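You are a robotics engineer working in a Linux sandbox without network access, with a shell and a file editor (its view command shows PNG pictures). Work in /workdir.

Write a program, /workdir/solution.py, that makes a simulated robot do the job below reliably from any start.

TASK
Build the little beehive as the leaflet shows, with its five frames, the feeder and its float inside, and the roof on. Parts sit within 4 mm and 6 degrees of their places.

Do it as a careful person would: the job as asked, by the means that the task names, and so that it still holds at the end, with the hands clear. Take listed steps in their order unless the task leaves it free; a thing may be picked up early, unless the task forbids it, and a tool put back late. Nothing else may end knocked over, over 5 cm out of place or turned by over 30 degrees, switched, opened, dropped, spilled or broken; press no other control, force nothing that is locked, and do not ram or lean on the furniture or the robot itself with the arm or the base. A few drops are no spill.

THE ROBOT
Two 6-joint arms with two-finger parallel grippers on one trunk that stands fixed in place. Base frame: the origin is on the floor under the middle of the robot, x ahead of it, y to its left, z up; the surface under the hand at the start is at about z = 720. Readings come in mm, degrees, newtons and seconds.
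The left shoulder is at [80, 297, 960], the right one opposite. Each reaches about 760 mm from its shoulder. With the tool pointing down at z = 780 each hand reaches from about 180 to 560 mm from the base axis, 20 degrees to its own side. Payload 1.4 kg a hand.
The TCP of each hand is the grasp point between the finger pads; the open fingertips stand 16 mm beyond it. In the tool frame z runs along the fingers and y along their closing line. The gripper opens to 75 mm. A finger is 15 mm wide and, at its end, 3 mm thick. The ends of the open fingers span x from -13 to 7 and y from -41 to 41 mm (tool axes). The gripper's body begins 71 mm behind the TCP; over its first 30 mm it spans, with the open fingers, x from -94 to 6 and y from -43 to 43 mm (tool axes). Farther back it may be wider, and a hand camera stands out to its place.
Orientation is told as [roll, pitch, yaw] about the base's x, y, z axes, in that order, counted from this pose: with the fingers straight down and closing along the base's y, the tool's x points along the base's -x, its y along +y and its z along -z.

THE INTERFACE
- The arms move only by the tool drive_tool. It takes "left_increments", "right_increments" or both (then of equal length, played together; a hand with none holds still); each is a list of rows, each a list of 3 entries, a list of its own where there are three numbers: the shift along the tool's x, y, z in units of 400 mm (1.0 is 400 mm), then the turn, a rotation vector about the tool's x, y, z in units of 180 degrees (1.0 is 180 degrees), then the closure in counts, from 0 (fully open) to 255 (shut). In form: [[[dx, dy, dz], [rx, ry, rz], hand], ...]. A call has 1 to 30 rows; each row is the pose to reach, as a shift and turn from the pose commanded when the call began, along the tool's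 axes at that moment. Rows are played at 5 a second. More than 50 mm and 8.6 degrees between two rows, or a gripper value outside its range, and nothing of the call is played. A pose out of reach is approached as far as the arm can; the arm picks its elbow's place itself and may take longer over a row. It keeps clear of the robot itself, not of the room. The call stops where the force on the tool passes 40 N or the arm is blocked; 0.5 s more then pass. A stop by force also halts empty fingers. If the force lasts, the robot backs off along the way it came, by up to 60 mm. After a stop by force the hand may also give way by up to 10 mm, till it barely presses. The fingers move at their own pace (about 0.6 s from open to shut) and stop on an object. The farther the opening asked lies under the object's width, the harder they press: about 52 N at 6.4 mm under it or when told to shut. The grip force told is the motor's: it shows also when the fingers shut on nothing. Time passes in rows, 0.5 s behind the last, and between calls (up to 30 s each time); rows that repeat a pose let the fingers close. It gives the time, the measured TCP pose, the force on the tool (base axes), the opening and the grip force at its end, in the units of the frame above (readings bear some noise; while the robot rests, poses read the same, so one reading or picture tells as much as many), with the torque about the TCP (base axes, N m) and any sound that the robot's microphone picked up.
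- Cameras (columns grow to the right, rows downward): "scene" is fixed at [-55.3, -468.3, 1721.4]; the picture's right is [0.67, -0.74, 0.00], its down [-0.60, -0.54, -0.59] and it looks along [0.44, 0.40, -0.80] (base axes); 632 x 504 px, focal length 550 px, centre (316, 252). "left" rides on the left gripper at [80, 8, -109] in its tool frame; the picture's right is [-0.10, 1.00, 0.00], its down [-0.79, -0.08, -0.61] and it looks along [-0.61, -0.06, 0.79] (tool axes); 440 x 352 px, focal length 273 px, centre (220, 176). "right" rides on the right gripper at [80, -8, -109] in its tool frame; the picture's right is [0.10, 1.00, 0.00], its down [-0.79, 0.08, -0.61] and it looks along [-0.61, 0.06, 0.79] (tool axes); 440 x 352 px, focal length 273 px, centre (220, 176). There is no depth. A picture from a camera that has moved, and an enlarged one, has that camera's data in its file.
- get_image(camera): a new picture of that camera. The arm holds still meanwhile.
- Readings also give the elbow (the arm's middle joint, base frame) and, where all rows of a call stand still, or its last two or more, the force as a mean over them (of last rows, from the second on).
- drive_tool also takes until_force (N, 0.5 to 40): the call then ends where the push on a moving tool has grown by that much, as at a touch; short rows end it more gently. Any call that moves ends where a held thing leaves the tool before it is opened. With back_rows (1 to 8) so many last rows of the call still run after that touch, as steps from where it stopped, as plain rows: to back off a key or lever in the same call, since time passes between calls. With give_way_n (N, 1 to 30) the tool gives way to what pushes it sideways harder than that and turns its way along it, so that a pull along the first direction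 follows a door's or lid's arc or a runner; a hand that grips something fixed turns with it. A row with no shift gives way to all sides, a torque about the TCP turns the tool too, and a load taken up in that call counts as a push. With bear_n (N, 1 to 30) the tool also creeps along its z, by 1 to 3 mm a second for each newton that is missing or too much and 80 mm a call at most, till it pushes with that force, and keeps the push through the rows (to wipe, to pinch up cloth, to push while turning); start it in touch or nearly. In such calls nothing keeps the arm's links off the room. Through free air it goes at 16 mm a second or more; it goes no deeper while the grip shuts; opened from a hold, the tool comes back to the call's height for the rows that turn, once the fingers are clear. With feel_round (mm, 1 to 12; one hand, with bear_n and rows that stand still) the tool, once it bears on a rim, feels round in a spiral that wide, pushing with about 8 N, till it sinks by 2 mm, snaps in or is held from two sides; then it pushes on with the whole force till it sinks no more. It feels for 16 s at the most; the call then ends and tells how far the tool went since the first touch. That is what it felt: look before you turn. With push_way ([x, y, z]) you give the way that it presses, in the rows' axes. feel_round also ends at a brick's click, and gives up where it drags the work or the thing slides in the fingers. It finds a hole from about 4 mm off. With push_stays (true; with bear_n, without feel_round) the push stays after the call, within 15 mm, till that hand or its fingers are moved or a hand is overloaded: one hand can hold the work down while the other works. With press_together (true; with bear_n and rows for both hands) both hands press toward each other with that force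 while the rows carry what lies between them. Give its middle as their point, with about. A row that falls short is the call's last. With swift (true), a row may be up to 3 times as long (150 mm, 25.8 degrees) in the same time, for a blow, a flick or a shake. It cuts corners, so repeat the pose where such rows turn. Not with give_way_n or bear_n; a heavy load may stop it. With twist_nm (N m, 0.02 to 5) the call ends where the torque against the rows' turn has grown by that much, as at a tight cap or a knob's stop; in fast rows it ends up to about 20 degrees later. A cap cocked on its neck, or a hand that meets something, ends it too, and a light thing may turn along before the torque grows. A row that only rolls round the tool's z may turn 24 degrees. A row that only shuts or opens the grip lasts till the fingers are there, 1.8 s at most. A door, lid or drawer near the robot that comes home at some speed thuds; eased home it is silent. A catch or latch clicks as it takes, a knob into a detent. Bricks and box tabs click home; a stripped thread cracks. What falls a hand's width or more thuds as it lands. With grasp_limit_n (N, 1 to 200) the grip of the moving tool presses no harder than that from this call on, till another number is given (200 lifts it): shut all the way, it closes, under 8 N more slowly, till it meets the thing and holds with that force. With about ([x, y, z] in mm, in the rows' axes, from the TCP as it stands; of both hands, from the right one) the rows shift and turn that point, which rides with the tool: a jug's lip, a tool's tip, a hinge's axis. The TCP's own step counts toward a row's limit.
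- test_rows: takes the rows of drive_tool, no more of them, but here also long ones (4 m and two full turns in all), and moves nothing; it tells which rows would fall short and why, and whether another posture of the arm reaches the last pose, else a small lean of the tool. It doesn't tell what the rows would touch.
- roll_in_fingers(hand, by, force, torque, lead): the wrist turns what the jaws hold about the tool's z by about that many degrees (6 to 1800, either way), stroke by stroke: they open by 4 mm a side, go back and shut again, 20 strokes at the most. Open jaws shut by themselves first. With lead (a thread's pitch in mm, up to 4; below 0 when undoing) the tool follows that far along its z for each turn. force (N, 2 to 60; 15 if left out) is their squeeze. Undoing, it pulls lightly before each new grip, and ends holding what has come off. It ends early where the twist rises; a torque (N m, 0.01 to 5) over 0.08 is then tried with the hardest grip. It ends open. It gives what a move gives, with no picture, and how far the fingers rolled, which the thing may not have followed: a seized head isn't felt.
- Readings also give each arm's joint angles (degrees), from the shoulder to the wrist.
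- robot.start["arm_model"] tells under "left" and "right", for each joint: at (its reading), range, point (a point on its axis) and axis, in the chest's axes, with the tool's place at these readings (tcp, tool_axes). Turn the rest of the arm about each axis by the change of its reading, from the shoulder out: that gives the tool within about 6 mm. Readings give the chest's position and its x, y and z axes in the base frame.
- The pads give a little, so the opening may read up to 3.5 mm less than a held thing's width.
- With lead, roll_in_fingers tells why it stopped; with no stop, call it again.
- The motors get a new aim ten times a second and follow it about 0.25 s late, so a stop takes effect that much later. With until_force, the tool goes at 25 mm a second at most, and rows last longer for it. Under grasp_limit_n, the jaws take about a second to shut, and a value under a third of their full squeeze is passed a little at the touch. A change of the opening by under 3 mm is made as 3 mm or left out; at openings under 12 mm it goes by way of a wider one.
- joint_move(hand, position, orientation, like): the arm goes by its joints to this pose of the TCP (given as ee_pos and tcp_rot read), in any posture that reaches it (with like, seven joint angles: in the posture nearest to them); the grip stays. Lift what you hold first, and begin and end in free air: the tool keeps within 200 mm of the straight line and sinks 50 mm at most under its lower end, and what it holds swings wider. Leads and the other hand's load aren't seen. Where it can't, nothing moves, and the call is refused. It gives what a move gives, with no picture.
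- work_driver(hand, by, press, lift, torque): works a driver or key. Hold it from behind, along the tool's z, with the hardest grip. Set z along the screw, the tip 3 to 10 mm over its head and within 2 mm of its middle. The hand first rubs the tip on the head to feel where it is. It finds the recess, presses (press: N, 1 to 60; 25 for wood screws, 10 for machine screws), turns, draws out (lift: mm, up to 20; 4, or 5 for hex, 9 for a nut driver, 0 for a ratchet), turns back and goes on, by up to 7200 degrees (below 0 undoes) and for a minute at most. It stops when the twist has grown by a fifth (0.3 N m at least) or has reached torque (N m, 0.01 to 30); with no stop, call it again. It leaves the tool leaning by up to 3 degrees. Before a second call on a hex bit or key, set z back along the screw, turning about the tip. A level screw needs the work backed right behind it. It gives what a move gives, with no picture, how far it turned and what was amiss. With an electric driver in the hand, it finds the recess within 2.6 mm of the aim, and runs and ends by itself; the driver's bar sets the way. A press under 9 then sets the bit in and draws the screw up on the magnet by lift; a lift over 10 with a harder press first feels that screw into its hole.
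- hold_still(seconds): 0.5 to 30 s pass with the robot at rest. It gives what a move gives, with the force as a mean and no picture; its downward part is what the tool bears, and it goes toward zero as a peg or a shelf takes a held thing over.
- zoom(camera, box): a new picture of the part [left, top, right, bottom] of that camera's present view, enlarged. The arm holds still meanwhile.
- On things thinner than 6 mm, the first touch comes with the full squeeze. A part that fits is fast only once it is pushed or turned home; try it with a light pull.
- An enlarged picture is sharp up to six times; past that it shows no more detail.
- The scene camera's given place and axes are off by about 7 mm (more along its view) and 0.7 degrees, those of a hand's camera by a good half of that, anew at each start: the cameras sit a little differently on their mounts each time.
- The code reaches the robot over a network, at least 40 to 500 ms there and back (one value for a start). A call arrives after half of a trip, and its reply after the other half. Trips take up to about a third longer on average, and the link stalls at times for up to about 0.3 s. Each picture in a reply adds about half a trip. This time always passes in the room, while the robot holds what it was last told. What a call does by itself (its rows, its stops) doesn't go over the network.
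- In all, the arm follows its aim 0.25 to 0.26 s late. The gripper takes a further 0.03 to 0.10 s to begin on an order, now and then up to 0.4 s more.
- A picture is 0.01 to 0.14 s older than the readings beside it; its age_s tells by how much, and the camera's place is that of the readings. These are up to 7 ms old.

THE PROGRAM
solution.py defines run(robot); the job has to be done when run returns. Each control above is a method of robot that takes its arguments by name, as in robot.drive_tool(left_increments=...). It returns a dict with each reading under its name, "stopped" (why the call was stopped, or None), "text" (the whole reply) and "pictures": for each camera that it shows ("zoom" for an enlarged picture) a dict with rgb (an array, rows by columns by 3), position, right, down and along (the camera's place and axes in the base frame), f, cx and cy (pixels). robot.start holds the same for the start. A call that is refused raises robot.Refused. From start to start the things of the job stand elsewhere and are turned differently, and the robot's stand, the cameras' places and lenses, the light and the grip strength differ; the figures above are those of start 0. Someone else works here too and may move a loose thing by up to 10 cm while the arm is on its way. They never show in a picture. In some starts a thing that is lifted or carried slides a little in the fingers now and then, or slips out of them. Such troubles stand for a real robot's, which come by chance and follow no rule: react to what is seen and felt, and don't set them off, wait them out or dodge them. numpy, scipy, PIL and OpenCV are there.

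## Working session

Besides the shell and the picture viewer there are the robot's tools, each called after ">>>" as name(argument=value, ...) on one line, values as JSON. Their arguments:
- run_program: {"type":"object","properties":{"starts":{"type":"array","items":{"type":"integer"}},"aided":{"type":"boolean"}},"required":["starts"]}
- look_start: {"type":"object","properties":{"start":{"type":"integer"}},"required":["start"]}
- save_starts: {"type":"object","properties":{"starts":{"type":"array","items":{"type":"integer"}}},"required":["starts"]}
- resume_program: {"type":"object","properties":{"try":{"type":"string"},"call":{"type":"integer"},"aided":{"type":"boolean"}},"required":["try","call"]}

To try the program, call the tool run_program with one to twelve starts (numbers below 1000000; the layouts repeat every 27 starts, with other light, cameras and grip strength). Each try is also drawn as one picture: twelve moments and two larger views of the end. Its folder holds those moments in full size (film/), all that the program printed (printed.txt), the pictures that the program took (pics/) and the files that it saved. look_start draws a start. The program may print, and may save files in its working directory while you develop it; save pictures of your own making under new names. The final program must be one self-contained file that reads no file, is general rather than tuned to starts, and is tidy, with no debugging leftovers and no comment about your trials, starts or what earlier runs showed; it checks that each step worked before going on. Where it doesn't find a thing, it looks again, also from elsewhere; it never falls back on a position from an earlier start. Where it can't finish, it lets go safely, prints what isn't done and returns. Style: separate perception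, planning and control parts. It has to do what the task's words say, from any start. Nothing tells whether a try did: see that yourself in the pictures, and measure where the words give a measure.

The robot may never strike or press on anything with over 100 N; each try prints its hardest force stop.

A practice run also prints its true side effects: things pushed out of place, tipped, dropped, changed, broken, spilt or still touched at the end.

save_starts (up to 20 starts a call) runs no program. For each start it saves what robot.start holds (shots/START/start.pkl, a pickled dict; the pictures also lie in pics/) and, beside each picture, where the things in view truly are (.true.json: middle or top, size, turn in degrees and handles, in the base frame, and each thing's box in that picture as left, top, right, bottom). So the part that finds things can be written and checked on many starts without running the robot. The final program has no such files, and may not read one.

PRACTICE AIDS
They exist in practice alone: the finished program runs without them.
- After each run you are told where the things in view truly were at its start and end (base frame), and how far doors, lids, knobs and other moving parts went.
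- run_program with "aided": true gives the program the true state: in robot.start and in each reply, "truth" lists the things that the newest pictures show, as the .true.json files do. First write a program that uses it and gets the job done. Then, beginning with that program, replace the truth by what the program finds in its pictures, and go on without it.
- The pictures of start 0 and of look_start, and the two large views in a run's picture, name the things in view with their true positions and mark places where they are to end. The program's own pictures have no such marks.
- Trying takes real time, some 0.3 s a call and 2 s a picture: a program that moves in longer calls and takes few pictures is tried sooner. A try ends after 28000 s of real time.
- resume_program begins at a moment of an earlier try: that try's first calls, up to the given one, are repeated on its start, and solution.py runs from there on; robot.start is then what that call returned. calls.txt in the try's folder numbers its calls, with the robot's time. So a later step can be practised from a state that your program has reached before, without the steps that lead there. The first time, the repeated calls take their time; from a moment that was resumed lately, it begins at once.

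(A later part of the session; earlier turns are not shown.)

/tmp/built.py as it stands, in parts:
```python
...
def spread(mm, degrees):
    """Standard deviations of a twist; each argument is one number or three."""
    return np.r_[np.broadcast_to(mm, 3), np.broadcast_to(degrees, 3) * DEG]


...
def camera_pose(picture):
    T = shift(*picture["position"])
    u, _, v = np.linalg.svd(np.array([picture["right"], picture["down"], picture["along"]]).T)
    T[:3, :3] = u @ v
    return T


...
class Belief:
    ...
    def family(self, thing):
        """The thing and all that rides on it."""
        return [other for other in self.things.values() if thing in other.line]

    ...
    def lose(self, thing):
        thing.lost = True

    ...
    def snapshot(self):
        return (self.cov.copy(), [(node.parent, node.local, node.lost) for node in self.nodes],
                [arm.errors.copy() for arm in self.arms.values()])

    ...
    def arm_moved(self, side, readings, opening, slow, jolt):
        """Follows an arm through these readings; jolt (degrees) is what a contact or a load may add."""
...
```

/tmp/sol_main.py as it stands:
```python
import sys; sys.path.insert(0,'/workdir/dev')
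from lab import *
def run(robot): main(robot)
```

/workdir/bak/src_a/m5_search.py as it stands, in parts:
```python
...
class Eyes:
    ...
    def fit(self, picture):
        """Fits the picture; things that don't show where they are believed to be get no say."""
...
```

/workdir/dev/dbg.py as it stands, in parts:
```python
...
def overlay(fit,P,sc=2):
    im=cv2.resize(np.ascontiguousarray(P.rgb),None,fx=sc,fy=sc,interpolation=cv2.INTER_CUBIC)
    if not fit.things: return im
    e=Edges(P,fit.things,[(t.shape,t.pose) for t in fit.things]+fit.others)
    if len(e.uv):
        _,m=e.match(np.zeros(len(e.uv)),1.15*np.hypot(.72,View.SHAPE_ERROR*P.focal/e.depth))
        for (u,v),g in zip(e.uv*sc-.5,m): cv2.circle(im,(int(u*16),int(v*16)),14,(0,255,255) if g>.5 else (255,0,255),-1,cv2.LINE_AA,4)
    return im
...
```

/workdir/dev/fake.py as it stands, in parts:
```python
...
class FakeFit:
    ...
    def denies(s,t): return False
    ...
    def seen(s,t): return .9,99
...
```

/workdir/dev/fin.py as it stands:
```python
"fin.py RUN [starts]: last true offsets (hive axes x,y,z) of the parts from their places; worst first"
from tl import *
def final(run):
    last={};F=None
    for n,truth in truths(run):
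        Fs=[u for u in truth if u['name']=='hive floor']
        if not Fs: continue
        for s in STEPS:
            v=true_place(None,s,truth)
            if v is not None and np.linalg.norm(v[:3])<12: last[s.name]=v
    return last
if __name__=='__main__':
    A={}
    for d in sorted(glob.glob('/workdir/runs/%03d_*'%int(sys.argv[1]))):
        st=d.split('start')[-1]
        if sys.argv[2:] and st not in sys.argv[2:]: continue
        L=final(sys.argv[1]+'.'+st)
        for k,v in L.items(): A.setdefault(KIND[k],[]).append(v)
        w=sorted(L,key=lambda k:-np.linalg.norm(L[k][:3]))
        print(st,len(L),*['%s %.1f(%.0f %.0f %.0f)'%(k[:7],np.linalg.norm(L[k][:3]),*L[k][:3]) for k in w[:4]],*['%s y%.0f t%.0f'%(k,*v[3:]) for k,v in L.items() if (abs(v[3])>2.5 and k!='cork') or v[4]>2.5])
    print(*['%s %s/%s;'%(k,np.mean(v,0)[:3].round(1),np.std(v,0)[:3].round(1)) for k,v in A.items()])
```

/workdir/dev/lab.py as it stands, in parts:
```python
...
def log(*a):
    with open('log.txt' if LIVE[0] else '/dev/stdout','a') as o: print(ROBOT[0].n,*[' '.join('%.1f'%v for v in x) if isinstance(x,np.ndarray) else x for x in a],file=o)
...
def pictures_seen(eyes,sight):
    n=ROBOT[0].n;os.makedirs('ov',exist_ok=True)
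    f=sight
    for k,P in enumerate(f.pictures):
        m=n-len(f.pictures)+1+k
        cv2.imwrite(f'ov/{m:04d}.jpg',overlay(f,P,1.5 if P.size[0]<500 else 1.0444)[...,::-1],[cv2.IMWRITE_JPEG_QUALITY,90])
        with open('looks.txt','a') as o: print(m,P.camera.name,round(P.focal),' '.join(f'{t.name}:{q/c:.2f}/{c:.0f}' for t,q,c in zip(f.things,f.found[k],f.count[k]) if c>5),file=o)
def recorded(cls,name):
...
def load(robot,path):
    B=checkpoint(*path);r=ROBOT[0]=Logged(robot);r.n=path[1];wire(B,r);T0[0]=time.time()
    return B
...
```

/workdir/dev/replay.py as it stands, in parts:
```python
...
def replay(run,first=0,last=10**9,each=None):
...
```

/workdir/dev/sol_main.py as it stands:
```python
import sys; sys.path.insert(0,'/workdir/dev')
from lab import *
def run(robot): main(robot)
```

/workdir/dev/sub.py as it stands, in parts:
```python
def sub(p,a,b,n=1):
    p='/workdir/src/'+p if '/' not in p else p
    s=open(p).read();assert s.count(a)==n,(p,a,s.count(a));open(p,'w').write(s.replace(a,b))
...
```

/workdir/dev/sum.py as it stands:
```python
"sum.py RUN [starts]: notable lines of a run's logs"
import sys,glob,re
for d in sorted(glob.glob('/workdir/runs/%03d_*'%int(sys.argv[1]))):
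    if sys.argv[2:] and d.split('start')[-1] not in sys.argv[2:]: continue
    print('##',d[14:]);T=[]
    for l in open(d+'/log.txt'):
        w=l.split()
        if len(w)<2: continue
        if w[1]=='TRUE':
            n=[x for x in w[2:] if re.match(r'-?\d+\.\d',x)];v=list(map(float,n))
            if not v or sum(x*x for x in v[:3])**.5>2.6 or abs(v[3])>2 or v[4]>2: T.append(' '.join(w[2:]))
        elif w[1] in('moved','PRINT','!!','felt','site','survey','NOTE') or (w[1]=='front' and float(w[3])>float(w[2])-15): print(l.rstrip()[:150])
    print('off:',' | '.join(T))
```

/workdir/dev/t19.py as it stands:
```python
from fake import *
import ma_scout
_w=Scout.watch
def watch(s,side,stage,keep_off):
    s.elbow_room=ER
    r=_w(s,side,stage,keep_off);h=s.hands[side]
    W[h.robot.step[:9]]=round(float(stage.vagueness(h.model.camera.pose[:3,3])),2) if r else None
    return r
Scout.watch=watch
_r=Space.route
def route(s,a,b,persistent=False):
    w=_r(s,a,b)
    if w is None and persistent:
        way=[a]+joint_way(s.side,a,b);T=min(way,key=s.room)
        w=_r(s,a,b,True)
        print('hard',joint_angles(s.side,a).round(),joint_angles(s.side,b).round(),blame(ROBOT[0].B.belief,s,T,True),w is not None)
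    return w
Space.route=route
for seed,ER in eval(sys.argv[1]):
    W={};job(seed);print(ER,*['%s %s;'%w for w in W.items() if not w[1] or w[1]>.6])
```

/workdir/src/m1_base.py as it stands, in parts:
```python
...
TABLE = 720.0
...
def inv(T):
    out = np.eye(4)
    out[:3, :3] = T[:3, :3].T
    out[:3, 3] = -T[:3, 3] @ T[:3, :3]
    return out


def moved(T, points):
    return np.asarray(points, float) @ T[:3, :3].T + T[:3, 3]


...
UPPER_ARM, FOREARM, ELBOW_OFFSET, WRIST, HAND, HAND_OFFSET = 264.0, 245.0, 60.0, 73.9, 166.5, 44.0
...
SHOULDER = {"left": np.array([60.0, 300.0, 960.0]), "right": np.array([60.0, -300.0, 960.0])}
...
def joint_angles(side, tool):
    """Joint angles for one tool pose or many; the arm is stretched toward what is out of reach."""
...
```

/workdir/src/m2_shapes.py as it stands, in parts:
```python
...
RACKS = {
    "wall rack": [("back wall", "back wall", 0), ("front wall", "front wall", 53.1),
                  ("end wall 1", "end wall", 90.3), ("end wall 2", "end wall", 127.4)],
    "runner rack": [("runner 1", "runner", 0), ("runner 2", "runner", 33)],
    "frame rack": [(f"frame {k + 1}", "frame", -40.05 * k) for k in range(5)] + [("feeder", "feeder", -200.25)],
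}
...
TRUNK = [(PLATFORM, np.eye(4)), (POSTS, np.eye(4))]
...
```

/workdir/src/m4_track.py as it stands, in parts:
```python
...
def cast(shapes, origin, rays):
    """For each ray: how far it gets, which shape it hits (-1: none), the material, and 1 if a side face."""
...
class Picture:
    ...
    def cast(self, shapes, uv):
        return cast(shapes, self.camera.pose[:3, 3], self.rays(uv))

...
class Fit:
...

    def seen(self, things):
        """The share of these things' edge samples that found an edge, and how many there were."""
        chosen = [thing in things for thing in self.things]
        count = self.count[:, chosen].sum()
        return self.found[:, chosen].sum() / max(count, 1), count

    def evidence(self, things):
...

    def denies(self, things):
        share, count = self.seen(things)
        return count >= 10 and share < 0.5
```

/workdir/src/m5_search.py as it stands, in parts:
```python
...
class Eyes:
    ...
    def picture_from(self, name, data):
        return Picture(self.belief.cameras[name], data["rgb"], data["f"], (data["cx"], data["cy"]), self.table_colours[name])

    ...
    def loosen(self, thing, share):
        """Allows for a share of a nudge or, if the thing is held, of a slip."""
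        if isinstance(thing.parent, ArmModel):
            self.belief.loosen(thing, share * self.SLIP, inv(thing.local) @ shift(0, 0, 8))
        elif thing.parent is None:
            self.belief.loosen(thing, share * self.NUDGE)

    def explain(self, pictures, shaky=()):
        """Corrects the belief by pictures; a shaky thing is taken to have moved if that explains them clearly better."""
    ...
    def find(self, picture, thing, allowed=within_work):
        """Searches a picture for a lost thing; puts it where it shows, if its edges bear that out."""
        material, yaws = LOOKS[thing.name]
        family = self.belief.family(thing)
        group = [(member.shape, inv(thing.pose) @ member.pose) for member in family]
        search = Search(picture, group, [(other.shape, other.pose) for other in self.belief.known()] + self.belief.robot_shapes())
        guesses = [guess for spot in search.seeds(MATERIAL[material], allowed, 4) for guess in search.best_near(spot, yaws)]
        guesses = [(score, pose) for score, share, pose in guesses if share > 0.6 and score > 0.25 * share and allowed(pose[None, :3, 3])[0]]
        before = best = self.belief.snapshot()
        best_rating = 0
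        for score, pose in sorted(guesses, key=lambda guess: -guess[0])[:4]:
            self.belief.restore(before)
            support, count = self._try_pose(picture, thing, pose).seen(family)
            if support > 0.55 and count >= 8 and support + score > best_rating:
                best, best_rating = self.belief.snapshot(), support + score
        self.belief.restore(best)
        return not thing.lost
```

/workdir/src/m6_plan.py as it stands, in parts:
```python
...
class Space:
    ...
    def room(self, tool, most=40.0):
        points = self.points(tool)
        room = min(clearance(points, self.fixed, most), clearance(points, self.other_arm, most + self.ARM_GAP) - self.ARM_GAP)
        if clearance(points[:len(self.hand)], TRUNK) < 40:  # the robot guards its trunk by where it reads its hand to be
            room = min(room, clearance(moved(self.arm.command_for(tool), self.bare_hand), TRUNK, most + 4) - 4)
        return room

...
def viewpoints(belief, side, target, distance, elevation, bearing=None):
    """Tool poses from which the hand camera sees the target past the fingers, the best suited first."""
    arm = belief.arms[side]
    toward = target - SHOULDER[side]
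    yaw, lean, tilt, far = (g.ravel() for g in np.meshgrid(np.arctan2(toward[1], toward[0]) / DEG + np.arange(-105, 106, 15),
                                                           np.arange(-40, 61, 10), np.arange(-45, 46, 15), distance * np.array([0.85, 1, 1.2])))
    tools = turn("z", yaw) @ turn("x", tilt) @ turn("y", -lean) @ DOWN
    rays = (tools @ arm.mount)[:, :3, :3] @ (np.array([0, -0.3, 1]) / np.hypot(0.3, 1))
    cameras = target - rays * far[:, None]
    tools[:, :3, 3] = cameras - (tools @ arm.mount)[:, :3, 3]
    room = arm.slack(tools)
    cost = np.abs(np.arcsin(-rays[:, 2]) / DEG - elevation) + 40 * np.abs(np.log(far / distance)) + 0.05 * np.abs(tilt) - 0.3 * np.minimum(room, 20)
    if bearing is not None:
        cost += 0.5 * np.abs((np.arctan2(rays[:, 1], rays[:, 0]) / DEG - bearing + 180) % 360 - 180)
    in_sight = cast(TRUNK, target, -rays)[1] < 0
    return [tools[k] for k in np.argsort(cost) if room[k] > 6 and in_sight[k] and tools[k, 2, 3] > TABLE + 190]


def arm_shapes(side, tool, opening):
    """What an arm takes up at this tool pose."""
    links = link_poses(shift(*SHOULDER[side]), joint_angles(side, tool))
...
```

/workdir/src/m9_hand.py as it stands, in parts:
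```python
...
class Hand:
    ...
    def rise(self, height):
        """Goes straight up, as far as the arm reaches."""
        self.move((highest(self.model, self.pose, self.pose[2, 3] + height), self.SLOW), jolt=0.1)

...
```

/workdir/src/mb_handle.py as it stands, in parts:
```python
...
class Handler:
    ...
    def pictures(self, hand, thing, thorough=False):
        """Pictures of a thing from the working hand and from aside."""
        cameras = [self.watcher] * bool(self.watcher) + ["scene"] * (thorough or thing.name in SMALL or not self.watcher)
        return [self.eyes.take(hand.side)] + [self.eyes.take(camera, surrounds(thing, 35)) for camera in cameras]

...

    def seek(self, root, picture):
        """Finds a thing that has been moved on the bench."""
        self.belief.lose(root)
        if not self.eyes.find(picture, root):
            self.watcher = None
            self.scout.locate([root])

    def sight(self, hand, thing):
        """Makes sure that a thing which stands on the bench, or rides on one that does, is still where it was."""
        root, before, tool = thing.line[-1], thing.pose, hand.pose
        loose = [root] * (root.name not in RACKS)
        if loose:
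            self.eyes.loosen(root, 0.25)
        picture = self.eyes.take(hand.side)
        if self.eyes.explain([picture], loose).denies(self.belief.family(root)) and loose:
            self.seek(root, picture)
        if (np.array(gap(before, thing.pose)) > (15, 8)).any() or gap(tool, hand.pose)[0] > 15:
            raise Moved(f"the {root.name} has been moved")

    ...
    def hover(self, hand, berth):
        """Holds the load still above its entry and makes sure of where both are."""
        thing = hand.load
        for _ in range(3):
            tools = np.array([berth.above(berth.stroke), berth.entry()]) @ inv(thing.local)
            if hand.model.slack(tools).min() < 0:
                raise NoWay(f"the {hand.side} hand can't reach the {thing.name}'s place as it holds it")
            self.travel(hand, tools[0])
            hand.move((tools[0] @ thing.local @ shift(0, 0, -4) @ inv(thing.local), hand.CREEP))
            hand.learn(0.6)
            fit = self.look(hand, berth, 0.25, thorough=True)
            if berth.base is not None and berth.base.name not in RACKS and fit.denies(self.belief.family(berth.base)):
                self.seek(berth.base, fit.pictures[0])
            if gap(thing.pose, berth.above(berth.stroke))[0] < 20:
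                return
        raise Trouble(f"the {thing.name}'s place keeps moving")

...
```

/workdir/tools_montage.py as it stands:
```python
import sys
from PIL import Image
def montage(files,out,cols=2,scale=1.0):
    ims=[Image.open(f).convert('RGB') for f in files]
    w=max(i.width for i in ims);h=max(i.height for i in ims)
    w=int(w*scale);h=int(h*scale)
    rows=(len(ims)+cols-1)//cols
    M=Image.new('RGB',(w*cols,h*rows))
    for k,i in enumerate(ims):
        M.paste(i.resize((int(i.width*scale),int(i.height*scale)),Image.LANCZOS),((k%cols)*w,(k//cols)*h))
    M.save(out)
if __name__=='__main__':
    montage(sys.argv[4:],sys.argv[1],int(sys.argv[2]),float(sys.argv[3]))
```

```bash
cd /workdir/runs/029_start5; ls pics | grep png | awk -F_ '$1>720' | tr '\n' ' '; tail -40 calls.txt | cut -c1-60 | tr '\n' ';'; python3 /workdir/tools_montage.py /workdir/v/a.png 4 0.8 $(ls pics/*.png | awk -F'[/_]' '$2>724' | head -16)
```

```text
721_right.png 725_right.png 726_zoom.png 727_zoom.png 729_right.png 730_zoom.png 731_zoom.png 733_right.png 734_zoom.png 735_zoom.png 738_right.png 739_zoom.png 740_zoom.png 745_left.png 748_left.png 751_left.png 756_left.png 757_zoom.png 758_zoom.png 760_scene.png 762_right.png 764_right.png 767_right.png 769_right.png 771_right.png 773_right.png 775_right.png 777_right.png 780_right.png 782_right.png 784_right.png 786_right.png 789_right.png 791_right.png 793_right.png 796_right.png 798_right.png 800_right.png 717 907.4 s get_image;718 913.5 s drive_tool;719 913.6 s get_image;720 917.1 s drive_tool;721 917.1 s get_image;722 923.5 s drive_tool;723 923.5 s get_image;724 929.7 s drive_tool;725 929.8 s get_image;726 934.7 s drive_tool;727 934.7 s get_image;728 941.5 s drive_tool;729 941.6 s get_image;730 949.7 s drive_tool;731 949.7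 s get_image;732 953.5 s drive_tool;733 953.5 s get_image;734 961.1 s drive_tool;735 961.1 s get_image;736 971.5 s drive_tool;737 975.5 s drive_tool;738 975.5 s get_image;739 981.2 s drive_tool;740 981.3 s get_image;741 986.9 s drive_tool;742 986.9 s get_image;743 994.1 s drive_tool;744 994.1 s get_image;745 999.2 s drive_tool;746 999.4 s get_image;747 1007.2 s drive_tool;748 1007.3 s get_image;749 1011.4 s drive_tool;750 1012.7 s drive_tool;751 1014.9 s drive_tool;752 1016.2 s drive_tool;753 1022.9 s drive_tool;754 1023.6 s drive_tool;755 1025.0 s drive_tool;756 1030.0 s drive_tool;
```

View /workdir/v/a.png

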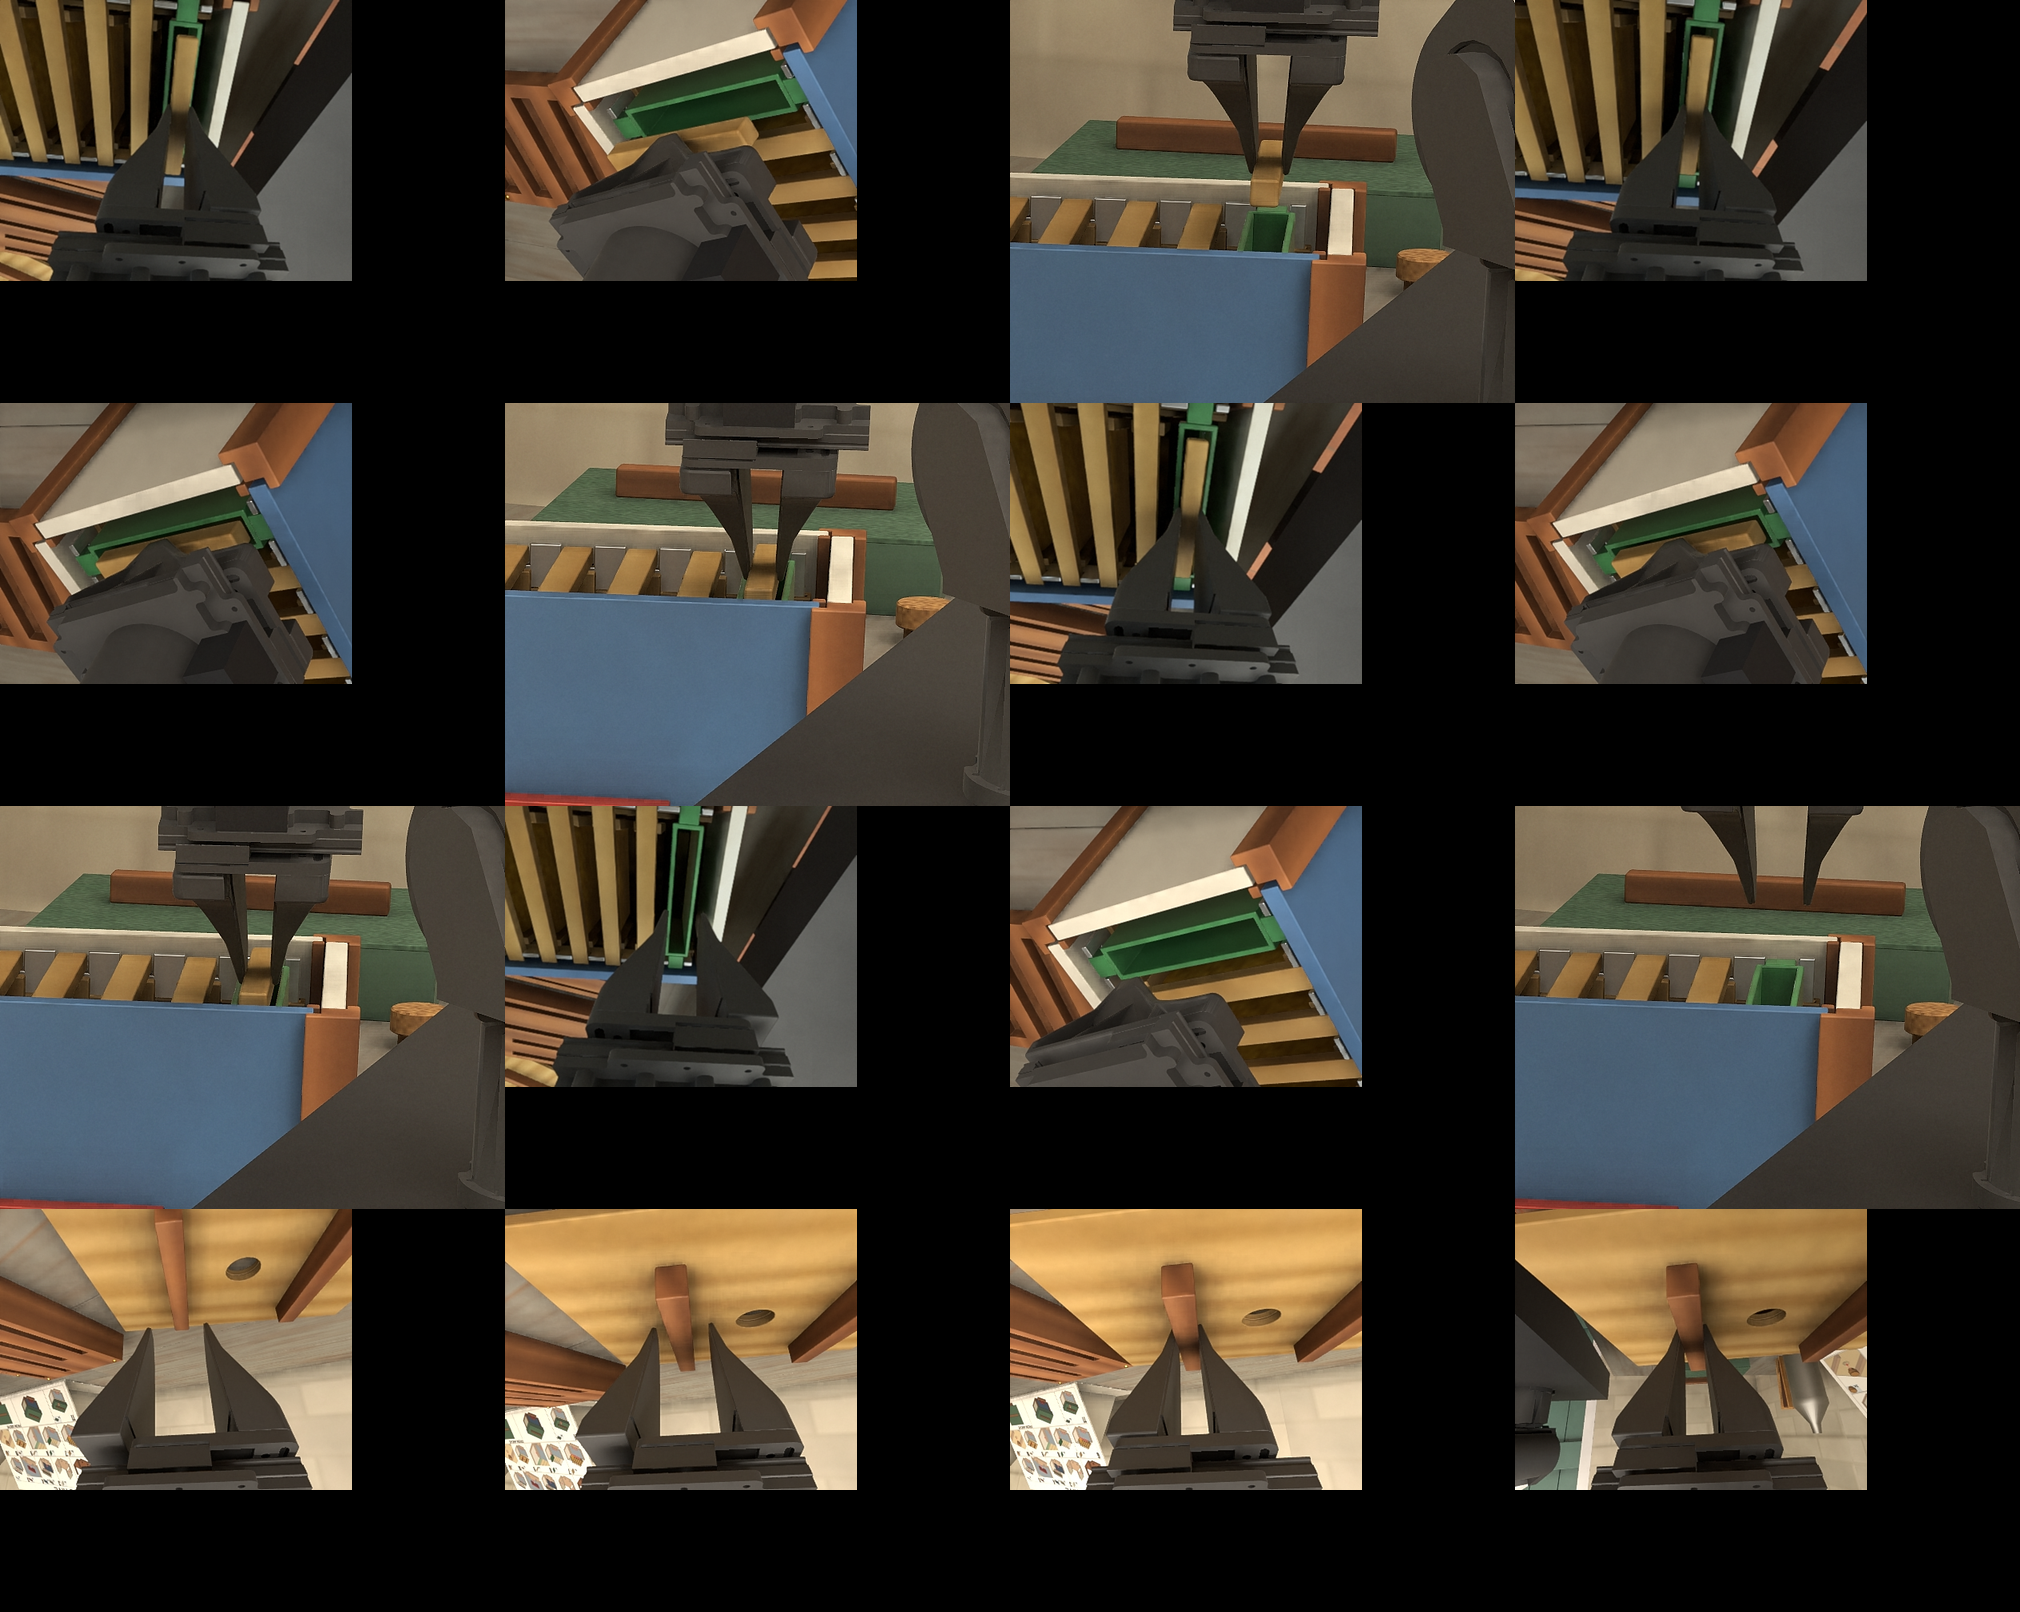

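```bash
cd /workdir/runs/029_start5; python3 /workdir/tools_montage.py /workdir/v/a.png 3 0.8 pics/756_left.png pics/757_zoom.png pics/758_zoom.png pics/760_scene.png pics/762_right.png pics/767_right.png
```

```text
(no output)
```

View /workdir/v/a.png

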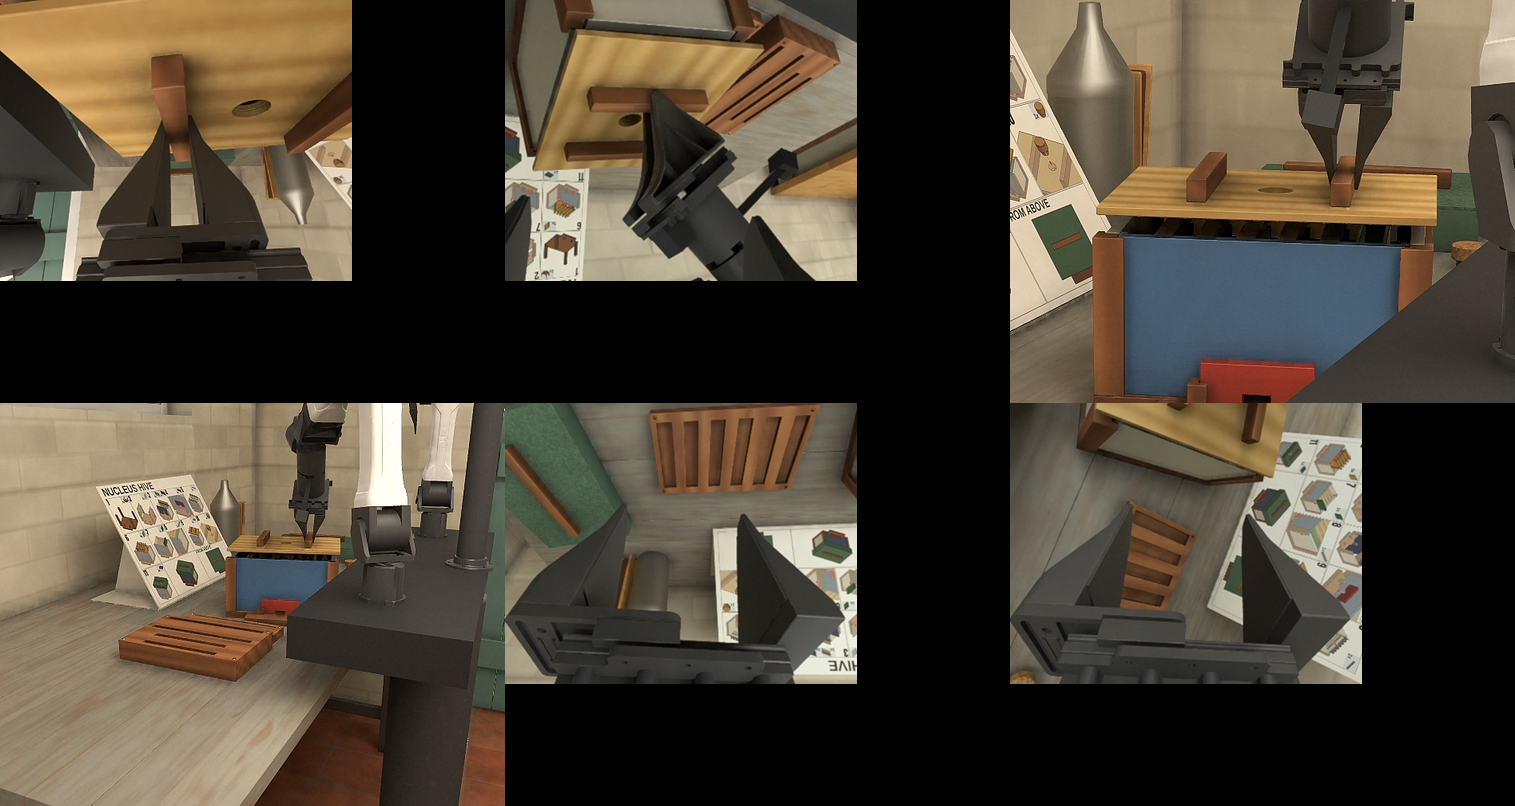

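```bash
cd /workdir/dev; cat > t20.py <<'EOF'
import glob,re,numpy as np
OUT=('floor','end wall 1','end wall 2','back wall','front wall','entrance block')
IN=('runner 1','runner 2','frame 1','frame 2','frame 3','frame 4','frame 5','feeder','float')
rows=[]
for d in sorted(glob.glob('/workdir/runs/02[78]_*')):
    steps=[(int(l.split()[0]),' '.join(l.split()[2:-1])) for l in open(d+'/log.txt') if l.split()[1:2]==['==']]
    groups=[];last=-9
    for l in open(d+'/looks.txt'):
        w=l.split()
        if w[1]=='drive': continue
        n=int(w[0]);D={k.strip():(float(a),int(b)) for k,a,b in re.findall(r'([a-z][a-z 0-9]*):([\d.]+)/(\d+)',' '.join(w[3:]))}
        if n!=last+1: groups.append([])
        groups[-1].append((n,w[1],D));last=n
    for g in groups:
        n=g[0][0];st=[s for c,s in steps if c<=n][-1]
        if st not in('crown board','cork','roof','float','feeder') or len(g)<2: continue
        def sh(Ds,K): 
            c=sum(D[k][1] for D in Ds for k in K if k in D);return (sum(D[k][0]*D[k][1] for D in Ds for k in K if k in D)/max(c,1),c)
        Ds=[x[2] for x in g];a=sh(Ds,OUT+IN);o=sh(Ds,OUT)
        rows.append((a[0],d[14:],n,st,'all %.2f/%d out %.2f/%d'%(*a,*o),' '.join('%s %.2f/%d'%(x[1],*sh([x[2]],OUT)) for x in g)))
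for r in sorted(rows)[:22]: print(*r[1:])
EOF
python3 t20.py
```

```text
028_start29 653 float all 0.00/150 out 0.00/0 right 0.00/0 scene 0.00/0
028_start29 647 float all 0.04/157 out 0.90/6 right 0.90/6 scene 0.00/0
028_start29 641 float all 0.47/598 out 0.75/283 right 0.75/283 left 0.00/0 scene 0.00/0
028_start29 650 float all 0.51/107 out 0.72/70 right 0.72/70 scene 0.00/0
028_start4 637 crown board all 0.66/255 out 0.66/255 left 0.00/0 right 0.66/255
028_start6 665 crown board all 0.66/103 out 0.66/103 left 0.00/0 right 0.66/103
028_start6 661 crown board all 0.70/227 out 0.70/227 left 0.00/0 right 0.62/147 scene 0.84/80
028_start4 640 crown board all 0.70/258 out 0.70/258 left 0.00/0 right 0.70/258
028_start29 812 roof all 0.73/48 out 0.73/48 right 0.00/0 left 0.73/48
028_start6 668 crown board all 0.73/72 out 0.73/72 left 0.00/0 right 0.73/72
028_start6 675 crown board all 0.74/144 out 0.74/144 left 0.00/0 right 0.70/76 scene 0.77/68
028_start6 671 crown board all 0.74/72 out 0.74/72 left 0.00/0 right 0.74/72
028_start6 699 cork all 0.74/151 out 0.74/151 left 0.00/0 scene 0.74/151
028_start9 661 crown board all 0.74/459 out 0.74/459 left 0.00/0 right 0.71/350 scene 0.82/109
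028_start6 690 cork all 0.74/161 out 0.74/161 left 0.00/0 scene 0.74/161
027_start10 668 feeder all 0.74/1466 out 0.80/681 right 0.67/153 left 0.84/528
028_start8 760 crown board all 0.74/322 out 0.74/322 left 0.00/0 right 0.74/322
028_start6 582 feeder all 0.74/1764 out 0.79/788 right 0.76/317 left 0.82/471
028_start4 643 crown board all 0.74/205 out 0.74/205 left 0.00/0 right 0.74/205
027_start3 642 crown board all 0.74/162 out 0.74/162 left 0.00/0 right 0.74/162
027_start3 645 crown board all 0.75/106 out 0.75/106 left 0.00/0 right 0.75/106
028_start27 677 crown board all 0.75/366 out 0.75/366 left 0.82/113 right 0.72/253
```

```bash
cd /workdir; cp solution.py bak/built_029.py; cp dev/sol_main.py solution.py
```

```text
(no output)
```

>>> run_program(starts=[5], aided=true)

```text
start 5: the program ran to its end; ended at 1010 s after 813 calls; force stops 0; side effects: none; picture: runs/030_start5/film.png
truly, at the start (base frame, mm): hive floor middle [293.0, 14.0, 785.0], turned -86.0 degrees; hive end wall middle [375.0, 380.0, 785.0], turned -90.0 degrees; hive end wall middle [375.0, 343.0, 785.0], turned -90.0 degrees; hive front wall middle [375.0, 299.0, 785.0], turned 0.0 degrees; hive back wall middle [375.0, 246.0, 785.0], turned 0.0 degrees; notched runner middle [375.0, 203.0, 743.0], turned 0.0 degrees; notched runner middle [375.0, 170.0, 743.0], turned 0.0 degrees; comb frame middle [405.0, -172.0, 774.0], turned -90.0 degrees; comb frame middle [405.0, -212.0, 774.0], turned -90.0 degrees; comb frame middle [405.0, -252.0, 774.0], turned -90.0 degrees; comb frame middle [405.0, -292.0, 774.0], turned -90.0 degrees; comb frame middle [405.0, -332.0, 774.0], turned -90.0 degrees; syrup feeder middle [405.0, -372.0, 774.0], turned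 -90.0 degrees; entrance block middle [193.0, 360.0, 735.0], turned -31.0 degrees; crown board middle [442.0, 559.0, 734.0], turned -117.0 degrees; feed hole cork middle [489.0, -77.0, 732.0], turned -171.0 degrees
truly, at the end (base frame, mm): hive floor middle [330.0, 14.0, 785.0], turned -164.0 degrees; hive front wall middle [316.0, 62.0, 792.0], turned 16.0 degrees; comb frame middle [350.0, 0.0, 794.0], turned 16.0 degrees; entrance block middle [311.0, 79.0, 750.0], turned 16.0 degrees; crown board middle [336.0, -5.0, 859.0], turned -164.0 degrees; feed hole cork middle [336.0, -5.0, 858.0], turned -62.0 degrees; hive roof middle [336.0, -3.0, 867.0], turned -163.0 degrees
done
```

```bash
cd /workdir/dev; python3 sum.py 30; python3 fin.py 30; grep -n "== crown" ../runs/030_start5/log.txt; n=$(grep "== crown" ../runs/030_start5/log.txt | cut -d' ' -f1); awk -v n=$n '$1>n && $1<n+30 && $2!="drive"' ../runs/030_start5/looks.txt | cut -c1-260
```

```text
## 030_start5
69 survey floor 8/0; wall rack 8/-0; runner rack 8/-0; frame rack 8/0; crown board 8/0; entrance block 8/-0; cork 8/-10;
69 site 10 318.9 -5.6 -165.8 ['cork']
666 !!  ['heard: thud']
675 site 1 326.3 -5.8 -163.7 []
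off: cork 0.4 0.5 0.5 12.0 0.0 | roof None
5 16 frame 1 1.8(-1 -1 0) end wal 1.8(1 -1 -0) entranc 1.6(0 2 0) runner  1.5(-1 -1 0) runner 1 y0 t4
end wall [ 0.6 -0.6 -0.2]/[0.5 0.9 0. ]; back wall [-0.6 -0.3 -0.2]/[0. 0. 0.]; front wall [ 0.2  0.7 -0.2]/[0. 0. 0.]; entrance block [0.3 1.6 0.3]/[0. 0. 0.]; runner [-0.8 -0.1  0.1]/[0.5 0.7 0. ]; frame [-1.1 -0.3  0.3]/[0.4 0.6 0. ]; feeder [-1.1 -0.8  0.2]/[0. 0. 0.]; float [-0.8  0.2  0.6]/[0. 0. 0.]; crown board [-0.5  0.8  0.3]/[0. 0. 0.]; cork [-0.5  0.8  0.5]/[0. 0. 0.];
220:675 == crown board t=1175
679 left camera 273 wall rack:0.89/62 crown board:0.90/239
682 left camera 273 wall rack:0.93/39 crown board:0.90/246
685 left camera 273 wall rack:0.89/60 crown board:0.89/228
689 left camera 273 roof:0.85/23 crown board:0.83/222
690 right camera 449 wall rack:0.79/48 back wall:0.60/46 end wall 1:0.80/42 floor:0.84/116 crown board:0.82/363
691 scene camera 2081 back wall:0.51/17 front wall:0.75/166 end wall 1:0.82/11 end wall 2:0.81/17 frame 1:0.69/13 frame 2:0.56/14 frame 3:0.78/13 frame 4:0.61/13 frame 5:0.69/14 feeder:0.74/18 floor:0.78/195 roof:0.89/58 crown board:0.82/308 entrance block:0.8
693 left camera 273 roof:0.86/25 crown board:0.85/225
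694 right camera 454 wall rack:0.82/58 back wall:0.83/10 end wall 1:0.39/39 floor:0.86/108 crown board:0.88/362
696 left camera 273 roof:0.88/25 crown board:0.85/222
697 right camera 454 wall rack:0.82/58 back wall:0.83/10 end wall 1:0.79/41 floor:0.85/107 crown board:0.86/356
699 left camera 273 roof:0.84/24 crown board:0.85/222
700 right camera 456 wall rack:0.87/58 back wall:0.79/8 runner rack:0.79/7 floor:0.85/97 crown board:0.90/347
702 left camera 273 roof:0.84/24 crown board:0.85/221
703 right camera 456 wall rack:0.87/58 back wall:0.81/8 runner rack:0.79/7 floor:0.86/95 crown board:0.90/345
```

```bash
cd /workdir/dev; cat replay.py; cat ../runs/029_start5/pics/757_zoom.json; grep -n "def overlay" -A22 dbg.py; grep "==" ../runs/030_start5/log.txt | tr '\n' ';'; grep -h "==" ../runs/028_start3/log.txt ../runs/028_start4/log.txt 2>/dev/null| tail -16 | tr '\n' ';'; uptime
```

```text
"replays a run's belief operations with the present code: replay.py RUN [first call] [last call] [ov]"
from lab import *
def replay(run,first=0,last=10**9,each=None):
    d=folder(run);LIVE[0]=False
    cps=sorted(int(f.split('cp')[-1][:-4]) for f in glob.glob(d+'/cp*.pkl'));c0=max([c for c in cps if c<=first] or cps[:1]);B=checkpoint(run,c0)
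    nodes={n.name:n for n in B.belief.nodes}
    class U(pickle.Unpickler):
        def persistent_load(s,p):
            if p[0]=='pic': return (lambda:Picture(nodes[p[1]],cv2.imdecode(np.frombuffer(p[2],np.uint8),1),p[3],p[4],np.array(p[5],np.float32)))
            return nodes[p[1]] if p[0]=='node' else B.belief.arms[p[1]]
    real=lambda x:[real(y) for y in x] if isinstance(x,list) else x() if callable(x) and x.__name__=='<lambda>' else x
    o=open(d+'/ops.bin','rb');ROBOT[0]=type('R',(),{})
    while True:
        try: n,cls,name,a,k,truth=U(o).load()
        except EOFError: return B
        if n<=c0 and c0: continue
        if n>last: return B
        if name in('observe','seat') and gap(a[0].pose,a[1].pose@a[2])[1]>90:
            F=np.eye(len(B.belief.cov));F[a[0].index,a[0].index]=adjoint(turn('z',180));B.belief.cov=F@B.belief.cov@F.T;a[0].local=a[0].local@turn('z',180)
        ROBOT[0].n=n;r=getattr(B.belief if cls=='Belief' else B.eyes,name)(*real(list(a)),**k)
        if name=='explain' and each: each(B,n,r,truth)
if __name__=='__main__':
    errs=[];ov='ov' in sys.argv;quiet='q' in sys.argv;os.chdir('/tmp')
    def each(B,n,sight,truth):
        if ov: pictures_seen(B.eyes,sight)
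        for t in B.belief.known():
            if isinstance(t.parent,ArmModel) and len(sight.pictures)>1:
                e=true_error(B.belief,t,truth)
                if e is not None: errs.append(e)
                if not quiet: log(t.name,t.parent.name,e,'%.2f/%d'%sight.seen([t]),'hive %.2f/%d'%sight.seen(B.belief.family(B.floor)))
    replay(sys.argv[1],*[int(x) for x in sys.argv[2:] if x.isdigit()],each=each)
    if errs: e=np.abs(errs);print(len(e),'rms',np.sqrt((e**2).mean(0)),'max',e.max(0))
{"position": [11.2, -279.5, 1092.9], "right": [-0.5784, 0.7791, 0.242], "down": [0.2358, -0.1243, 0.9639], "along": [0.781, 0.6145, -0.1118], "f": 532.1, "cx": 162.5, "cy": 342.5, "age_s": 0.099}8:def overlay(fit,P,sc=2):
9-    im=cv2.resize(np.ascontiguousarray(P.rgb),None,fx=sc,fy=sc,interpolation=cv2.INTER_CUBIC)
10-    if not fit.things: return im
11-    e=Edges(P,fit.things,[(t.shape,t.pose) for t in fit.things]+fit.others)
12-    if len(e.uv):
13-        _,m=e.match(np.zeros(len(e.uv)),1.15*np.hypot(.72,View.SHAPE_ERROR*P.focal/e.depth))
14-        for (u,v),g in zip(e.uv*sc-.5,m): cv2.circle(im,(int(u*16),int(v*16)),14,(0,255,255) if g>.5 else (255,0,255),-1,cv2.LINE_AA,4)
15-    return im
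16-def truth_of(start,extra=()):
17-    th={}
18-    for t in [t for f in glob.glob(f'/workdir/shots/*/pics/*.true.json') if int(f.split('/')[3])%27==start%27 for t in json.load(open(f))['things']]+list(extra): th.setdefault(t['name'],set()).add((*t['centre'],t['yaw']))
19-    return th
20-def true_layout(start,extra=()):
21-    th=truth_of(start,extra);x,y=min(th['notched runner'],key=lambda c:c[1])[:2];c=list(th['hive floor'])[0]
22-    L={'floor':on_table(c[0],c[1],c[3])@shift(0,19,0),'wall rack':on_table(x,y+83.1),'runner rack':on_table(x,y),'frame rack':on_table(x+30,y-342.3)}
23-    for n,s,e in (('crown board','crown board',0),('hive roof','roof',0),('entrance block','entrance block',0),('feeder float','float',90),('feed hole cork','cork',0)):
24-        if n in th: c=list(th[n])[0];L[s]=on_table(c[0],c[1],c[3]+e)
25-    return L
26-def init_truth(b,start,extra=(),mm=1.,deg=1.):
27-    for n,T in true_layout(start,extra).items(): b.put(b.things[n],None,T,spread((mm,mm,.1),(.03,.03,deg)))
0 == start t=0;69 == end wall 1 t=153;139 == end wall 2 t=297;184 == back wall t=367;235 == front wall t=449;277 == entrance block t=530;325 == runner 1 t=599;355 == runner 2 t=656;386 == frame 1 t=711;424 == frame 2 t=780;465 == frame 3 t=854;506 == frame 4 t=920;541 == frame 5 t=971;585 == feeder t=1034;632 == float t=1112;675 == crown board t=1175;708 == cork t=1233;757 == roof t=1301;121 == end wall 2 t=306;158 == back wall t=365;196 == front wall t=430;239 == entrance block t=512;282 == runner 1 t=583;317 == runner 2 t=644;349 == frame 1 t=709;384 == frame 2 t=787;421 == frame 3 t=879;453 == frame 4 t=975;498 == frame 5 t=1100;545 == feeder t=1224;589 == float t=1339;619 == crown board t=1425;652 == cork t=1529;684 == roof t=1606; 21:23:08 up  9:26,  0 users,  load average: 0.00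, 0.00, 0.00
```

```bash
cd /workdir/dev; cat > t21.py <<'EOF'
from replay import *
import PIL.Image
B=replay('30.5',675,688);b=B.belief;d='/workdir/runs/029_start5/pics/'
J=lambda n:json.load(open(d+n+'.json'))
for side,n in(('left','756_left'),('right','757_zoom')):
    a=b.arms[side];R=camera_pose(J(n))@inv(a.mount);print(side,joint_angles(side,a.reading).round(),'->',joint_angles(side,R).round(1))
    w=moved(R,(-HAND_OFFSET,0,-HAND))-SHOULDER[side];print(' wrist from pan axis',np.hypot(*w[:2]).round())
    b.arm_moved(side,[R],a.opening,False,0)
def pic(n,c): j=J(n);return B.eyes.picture_from(c,dict(j,rgb=np.array(PIL.Image.open(d+n+'.png').convert('RGB'))))
P=[pic('756_left','left'),pic('757_zoom','right'),pic('758_zoom','scene')]
b.loosen(B.floor,spread((1,1,0),(0,0,.5)))
cr=b.things['crown board']
for t in(cr,B.floor): B.eyes.loosen(t,.25)
f=B.eyes.explain(P,[cr,B.floor]);print(f.seen(b.family(B.floor)))
for k in range(3): print(' '.join(f'{t.name}:{q/c:.2f}/{c:.0f}' for t,q,c in zip(f.things,f.found[k],f.count[k]) if c>5))
ims=[overlay(f,p,1.5 if p.size[0]<500 else 1.0444)[:526,:660,::-1] for p in P];cv2.imwrite('/workdir/v/a.png',np.hstack(ims))
EOF
OMP_NUM_THREADS=1 python3 t21.py
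```

```text
left [-52.   9. 118.  22.  13.  21.] -> [-51.6   9.  118.   21.8  13.1  21.3]
 wrist from pan axis 331.0
right [ 87. -38. 123.  63.  34.  28.] -> [ 63.9 -60.5 119.1  75.   10.2  34.4]
 wrist from pan axis 22.0
(np.float64(0.6883757797821815), np.float64(863.0))
roof:0.82/21 crown board:0.83/214
wall rack:0.91/56 back wall:0.44/80 end wall 1:0.62/79 runner rack:0.81/12 floor:0.76/131 crown board:0.62/353
back wall:0.58/14 front wall:0.72/161 end wall 1:0.77/13 end wall 2:0.77/17 runner 1:0.57/10 frame 1:0.67/19 frame 2:0.54/13 frame 3:0.79/14 frame 4:0.62/14 frame 5:0.52/17 feeder:0.63/19 floor:0.75/187 roof:0.88/61 crown board:0.81/306 entrance block:0.77/74
```

```bash
cd /workdir/dev; cat > /tmp/e4.py <<'EOF'
import sys;sys.path.insert(0,'/workdir/dev')
from sub import *
sub('m4_track.py','''    def seen(self, things):
        """The share of these things' edge samples that found an edge, and how many there were."""
        chosen = [thing in things for thing in self.things]
        count = self.count[:, chosen].sum()
        return self.found[:, chosen].sum() / max(count, 1), count
''','''    def seen(self, things, pictures=slice(None)):
        """The share of these things' edge samples that found an edge, and how many there were."""
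        chosen = [thing in things for thing in self.things]
        count = self.count[pictures, chosen].sum()
        return self.found[pictures, chosen].sum() / max(count, 1), count
''')
sub('m4_track.py','''    def denies(self, things):
        share, count = self.seen(things)
        return count >= 10 and share < 0.5
''','''    def denies(self, things):
        """Whether the things are missing in the pictures as a whole, and no single picture shows them clearly."""
        share, count = self.seen(things)
        singles = [self.seen(things, k) for k in range(len(self.pictures))]
        return count >= 10 and share < 0.5 and not any(count >= 80 and share > 0.65 for share, count in singles)
''')
sub('m5_search.py','''        before = best = self.belief.snapshot()
        best_rating = 0
        for score, pose in sorted(guesses, key=lambda guess: -guess[0])[:4]:
''','''        guesses = sorted(guesses, key=lambda guess: -guess[0])[:4]
        if len(family) > 1 and thing.name not in RACKS:
            guesses.append((0.3, thing.pose))  # the hive may only have been hidden
        before = best = self.belief.snapshot()
        best_rating = 0
        for score, pose in guesses:
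''')
sub('mb_handle.py','''                self.seek(berth.base, fit.pictures[0])
''','''                self.seek(hand, berth.base, fit.pictures[0])
''')
sub('mb_handle.py','''            self.seek(root, picture)
''','''            self.seek(hand, root, picture)
''')
sub('mb_handle.py','''    def seek(self, root, picture):
        """Finds a thing that has been moved on the bench."""
        self.belief.lose(root)
        if not self.eyes.find(picture, root):
            self.watcher = None
''','''    def seek(self, hand, root, picture):
        """Finds a thing that has been moved on the bench."""
        log("NOTE seek", root.name)
        self.belief.lose(root)
        if not self.eyes.find(picture, root):
            self.watcher = None
            hand.rise(120)
''')
sub('m6_plan.py','''    in_sight = cast(TRUNK, target, -rays)[1] < 0
    return [tools[k] for k in np.argsort(cost) if room[k] > 6 and in_sight[k] and tools[k, 2, 3] > TABLE + 190]
''','''    in_sight = cast(TRUNK, target, -rays)[1] < 0
    # With the wrist close above the shoulder, the readings tell too little about the arm's posture.
    unfolded = np.linalg.norm((tools @ [-HAND_OFFSET, 0, -HAND, 1])[:, :2] - SHOULDER[side][:2], axis=1) > 70
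    good = (room > 6) & in_sight & unfolded & (tools[:, 2, 3] > TABLE + 190)
    return [tools[k] for k in np.argsort(cost) if good[k]]
''')
sub('m6_plan.py','''distance * np.array([0.85, 1, 1.2])''','''distance * np.array([0.72, 0.85, 1, 1.2])''')
EOF
python3 /tmp/e4.py; grep -n "def test_dummy\|FakeFit" fake.py | head -2; bash par.sh t19.py "[(s,59) for s in (5,12,7,0,3,8)]"
```

```text
29:class FakeFit:
65:Eyes.take=lambda *a,**k:None;Eyes.explain=lambda *a,**k:FakeFit();Eyes.choose=choose
hard [ 82. -49. 121.  78.  16.  54.] [-70.  -5.  80.  75.  -0.  -0.] table/hand 30.0 at [  6. -41.  16.] True
5 ok 375,170 40s 284 
59 end wall  0.61; back wall 0.88; entrance  5.0; runner 1 0.75; feeder 0.68; float None; cork 1.32;
7 ok 475,170 42s 282 
59 end wall  0.82; back wall 0.78; entrance  4.1; runner 1 0.7; feeder 0.73; float 0.61; cork 1.14;
3 ok 425,320 45s 275 
59 end wall  0.89; back wall 0.93; front wal 0.67; entrance  4.87; runner 1 0.69; frame 3 0.63; frame 5 0.65; feeder 1.09; float None; cork None;
12 ok 425,320 46s 266 
59 end wall  1.19; back wall 0.81; front wal 0.69; entrance  5.0; runner 1 0.68; frame 1 None; frame 2 None; frame 3 0.61; feeder 1.25; float None; cork 2.52;
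0 ok 475,370 51s 279 
59 end wall  0.83; back wall 0.79; front wal 0.66; entrance  5.0; runner 1 0.68; frame 1 0.63; frame 2 0.62; frame 4 0.62; feeder 1.31; cork None; roof None;
hard [ 85. -21. 122.  54.  34.   1.] [-70.  -5.  80.  75.  -0.  -0.] table/hand 30.0 at [ 7. 41. 16.] True
8 ok 375,220 58s 305 
59 end wall  0.68; front wal 0.98; entrance  1.04; runner 1 0.61; runner 2 0.78; frame 1 None; feeder 0.62; cork None;
```

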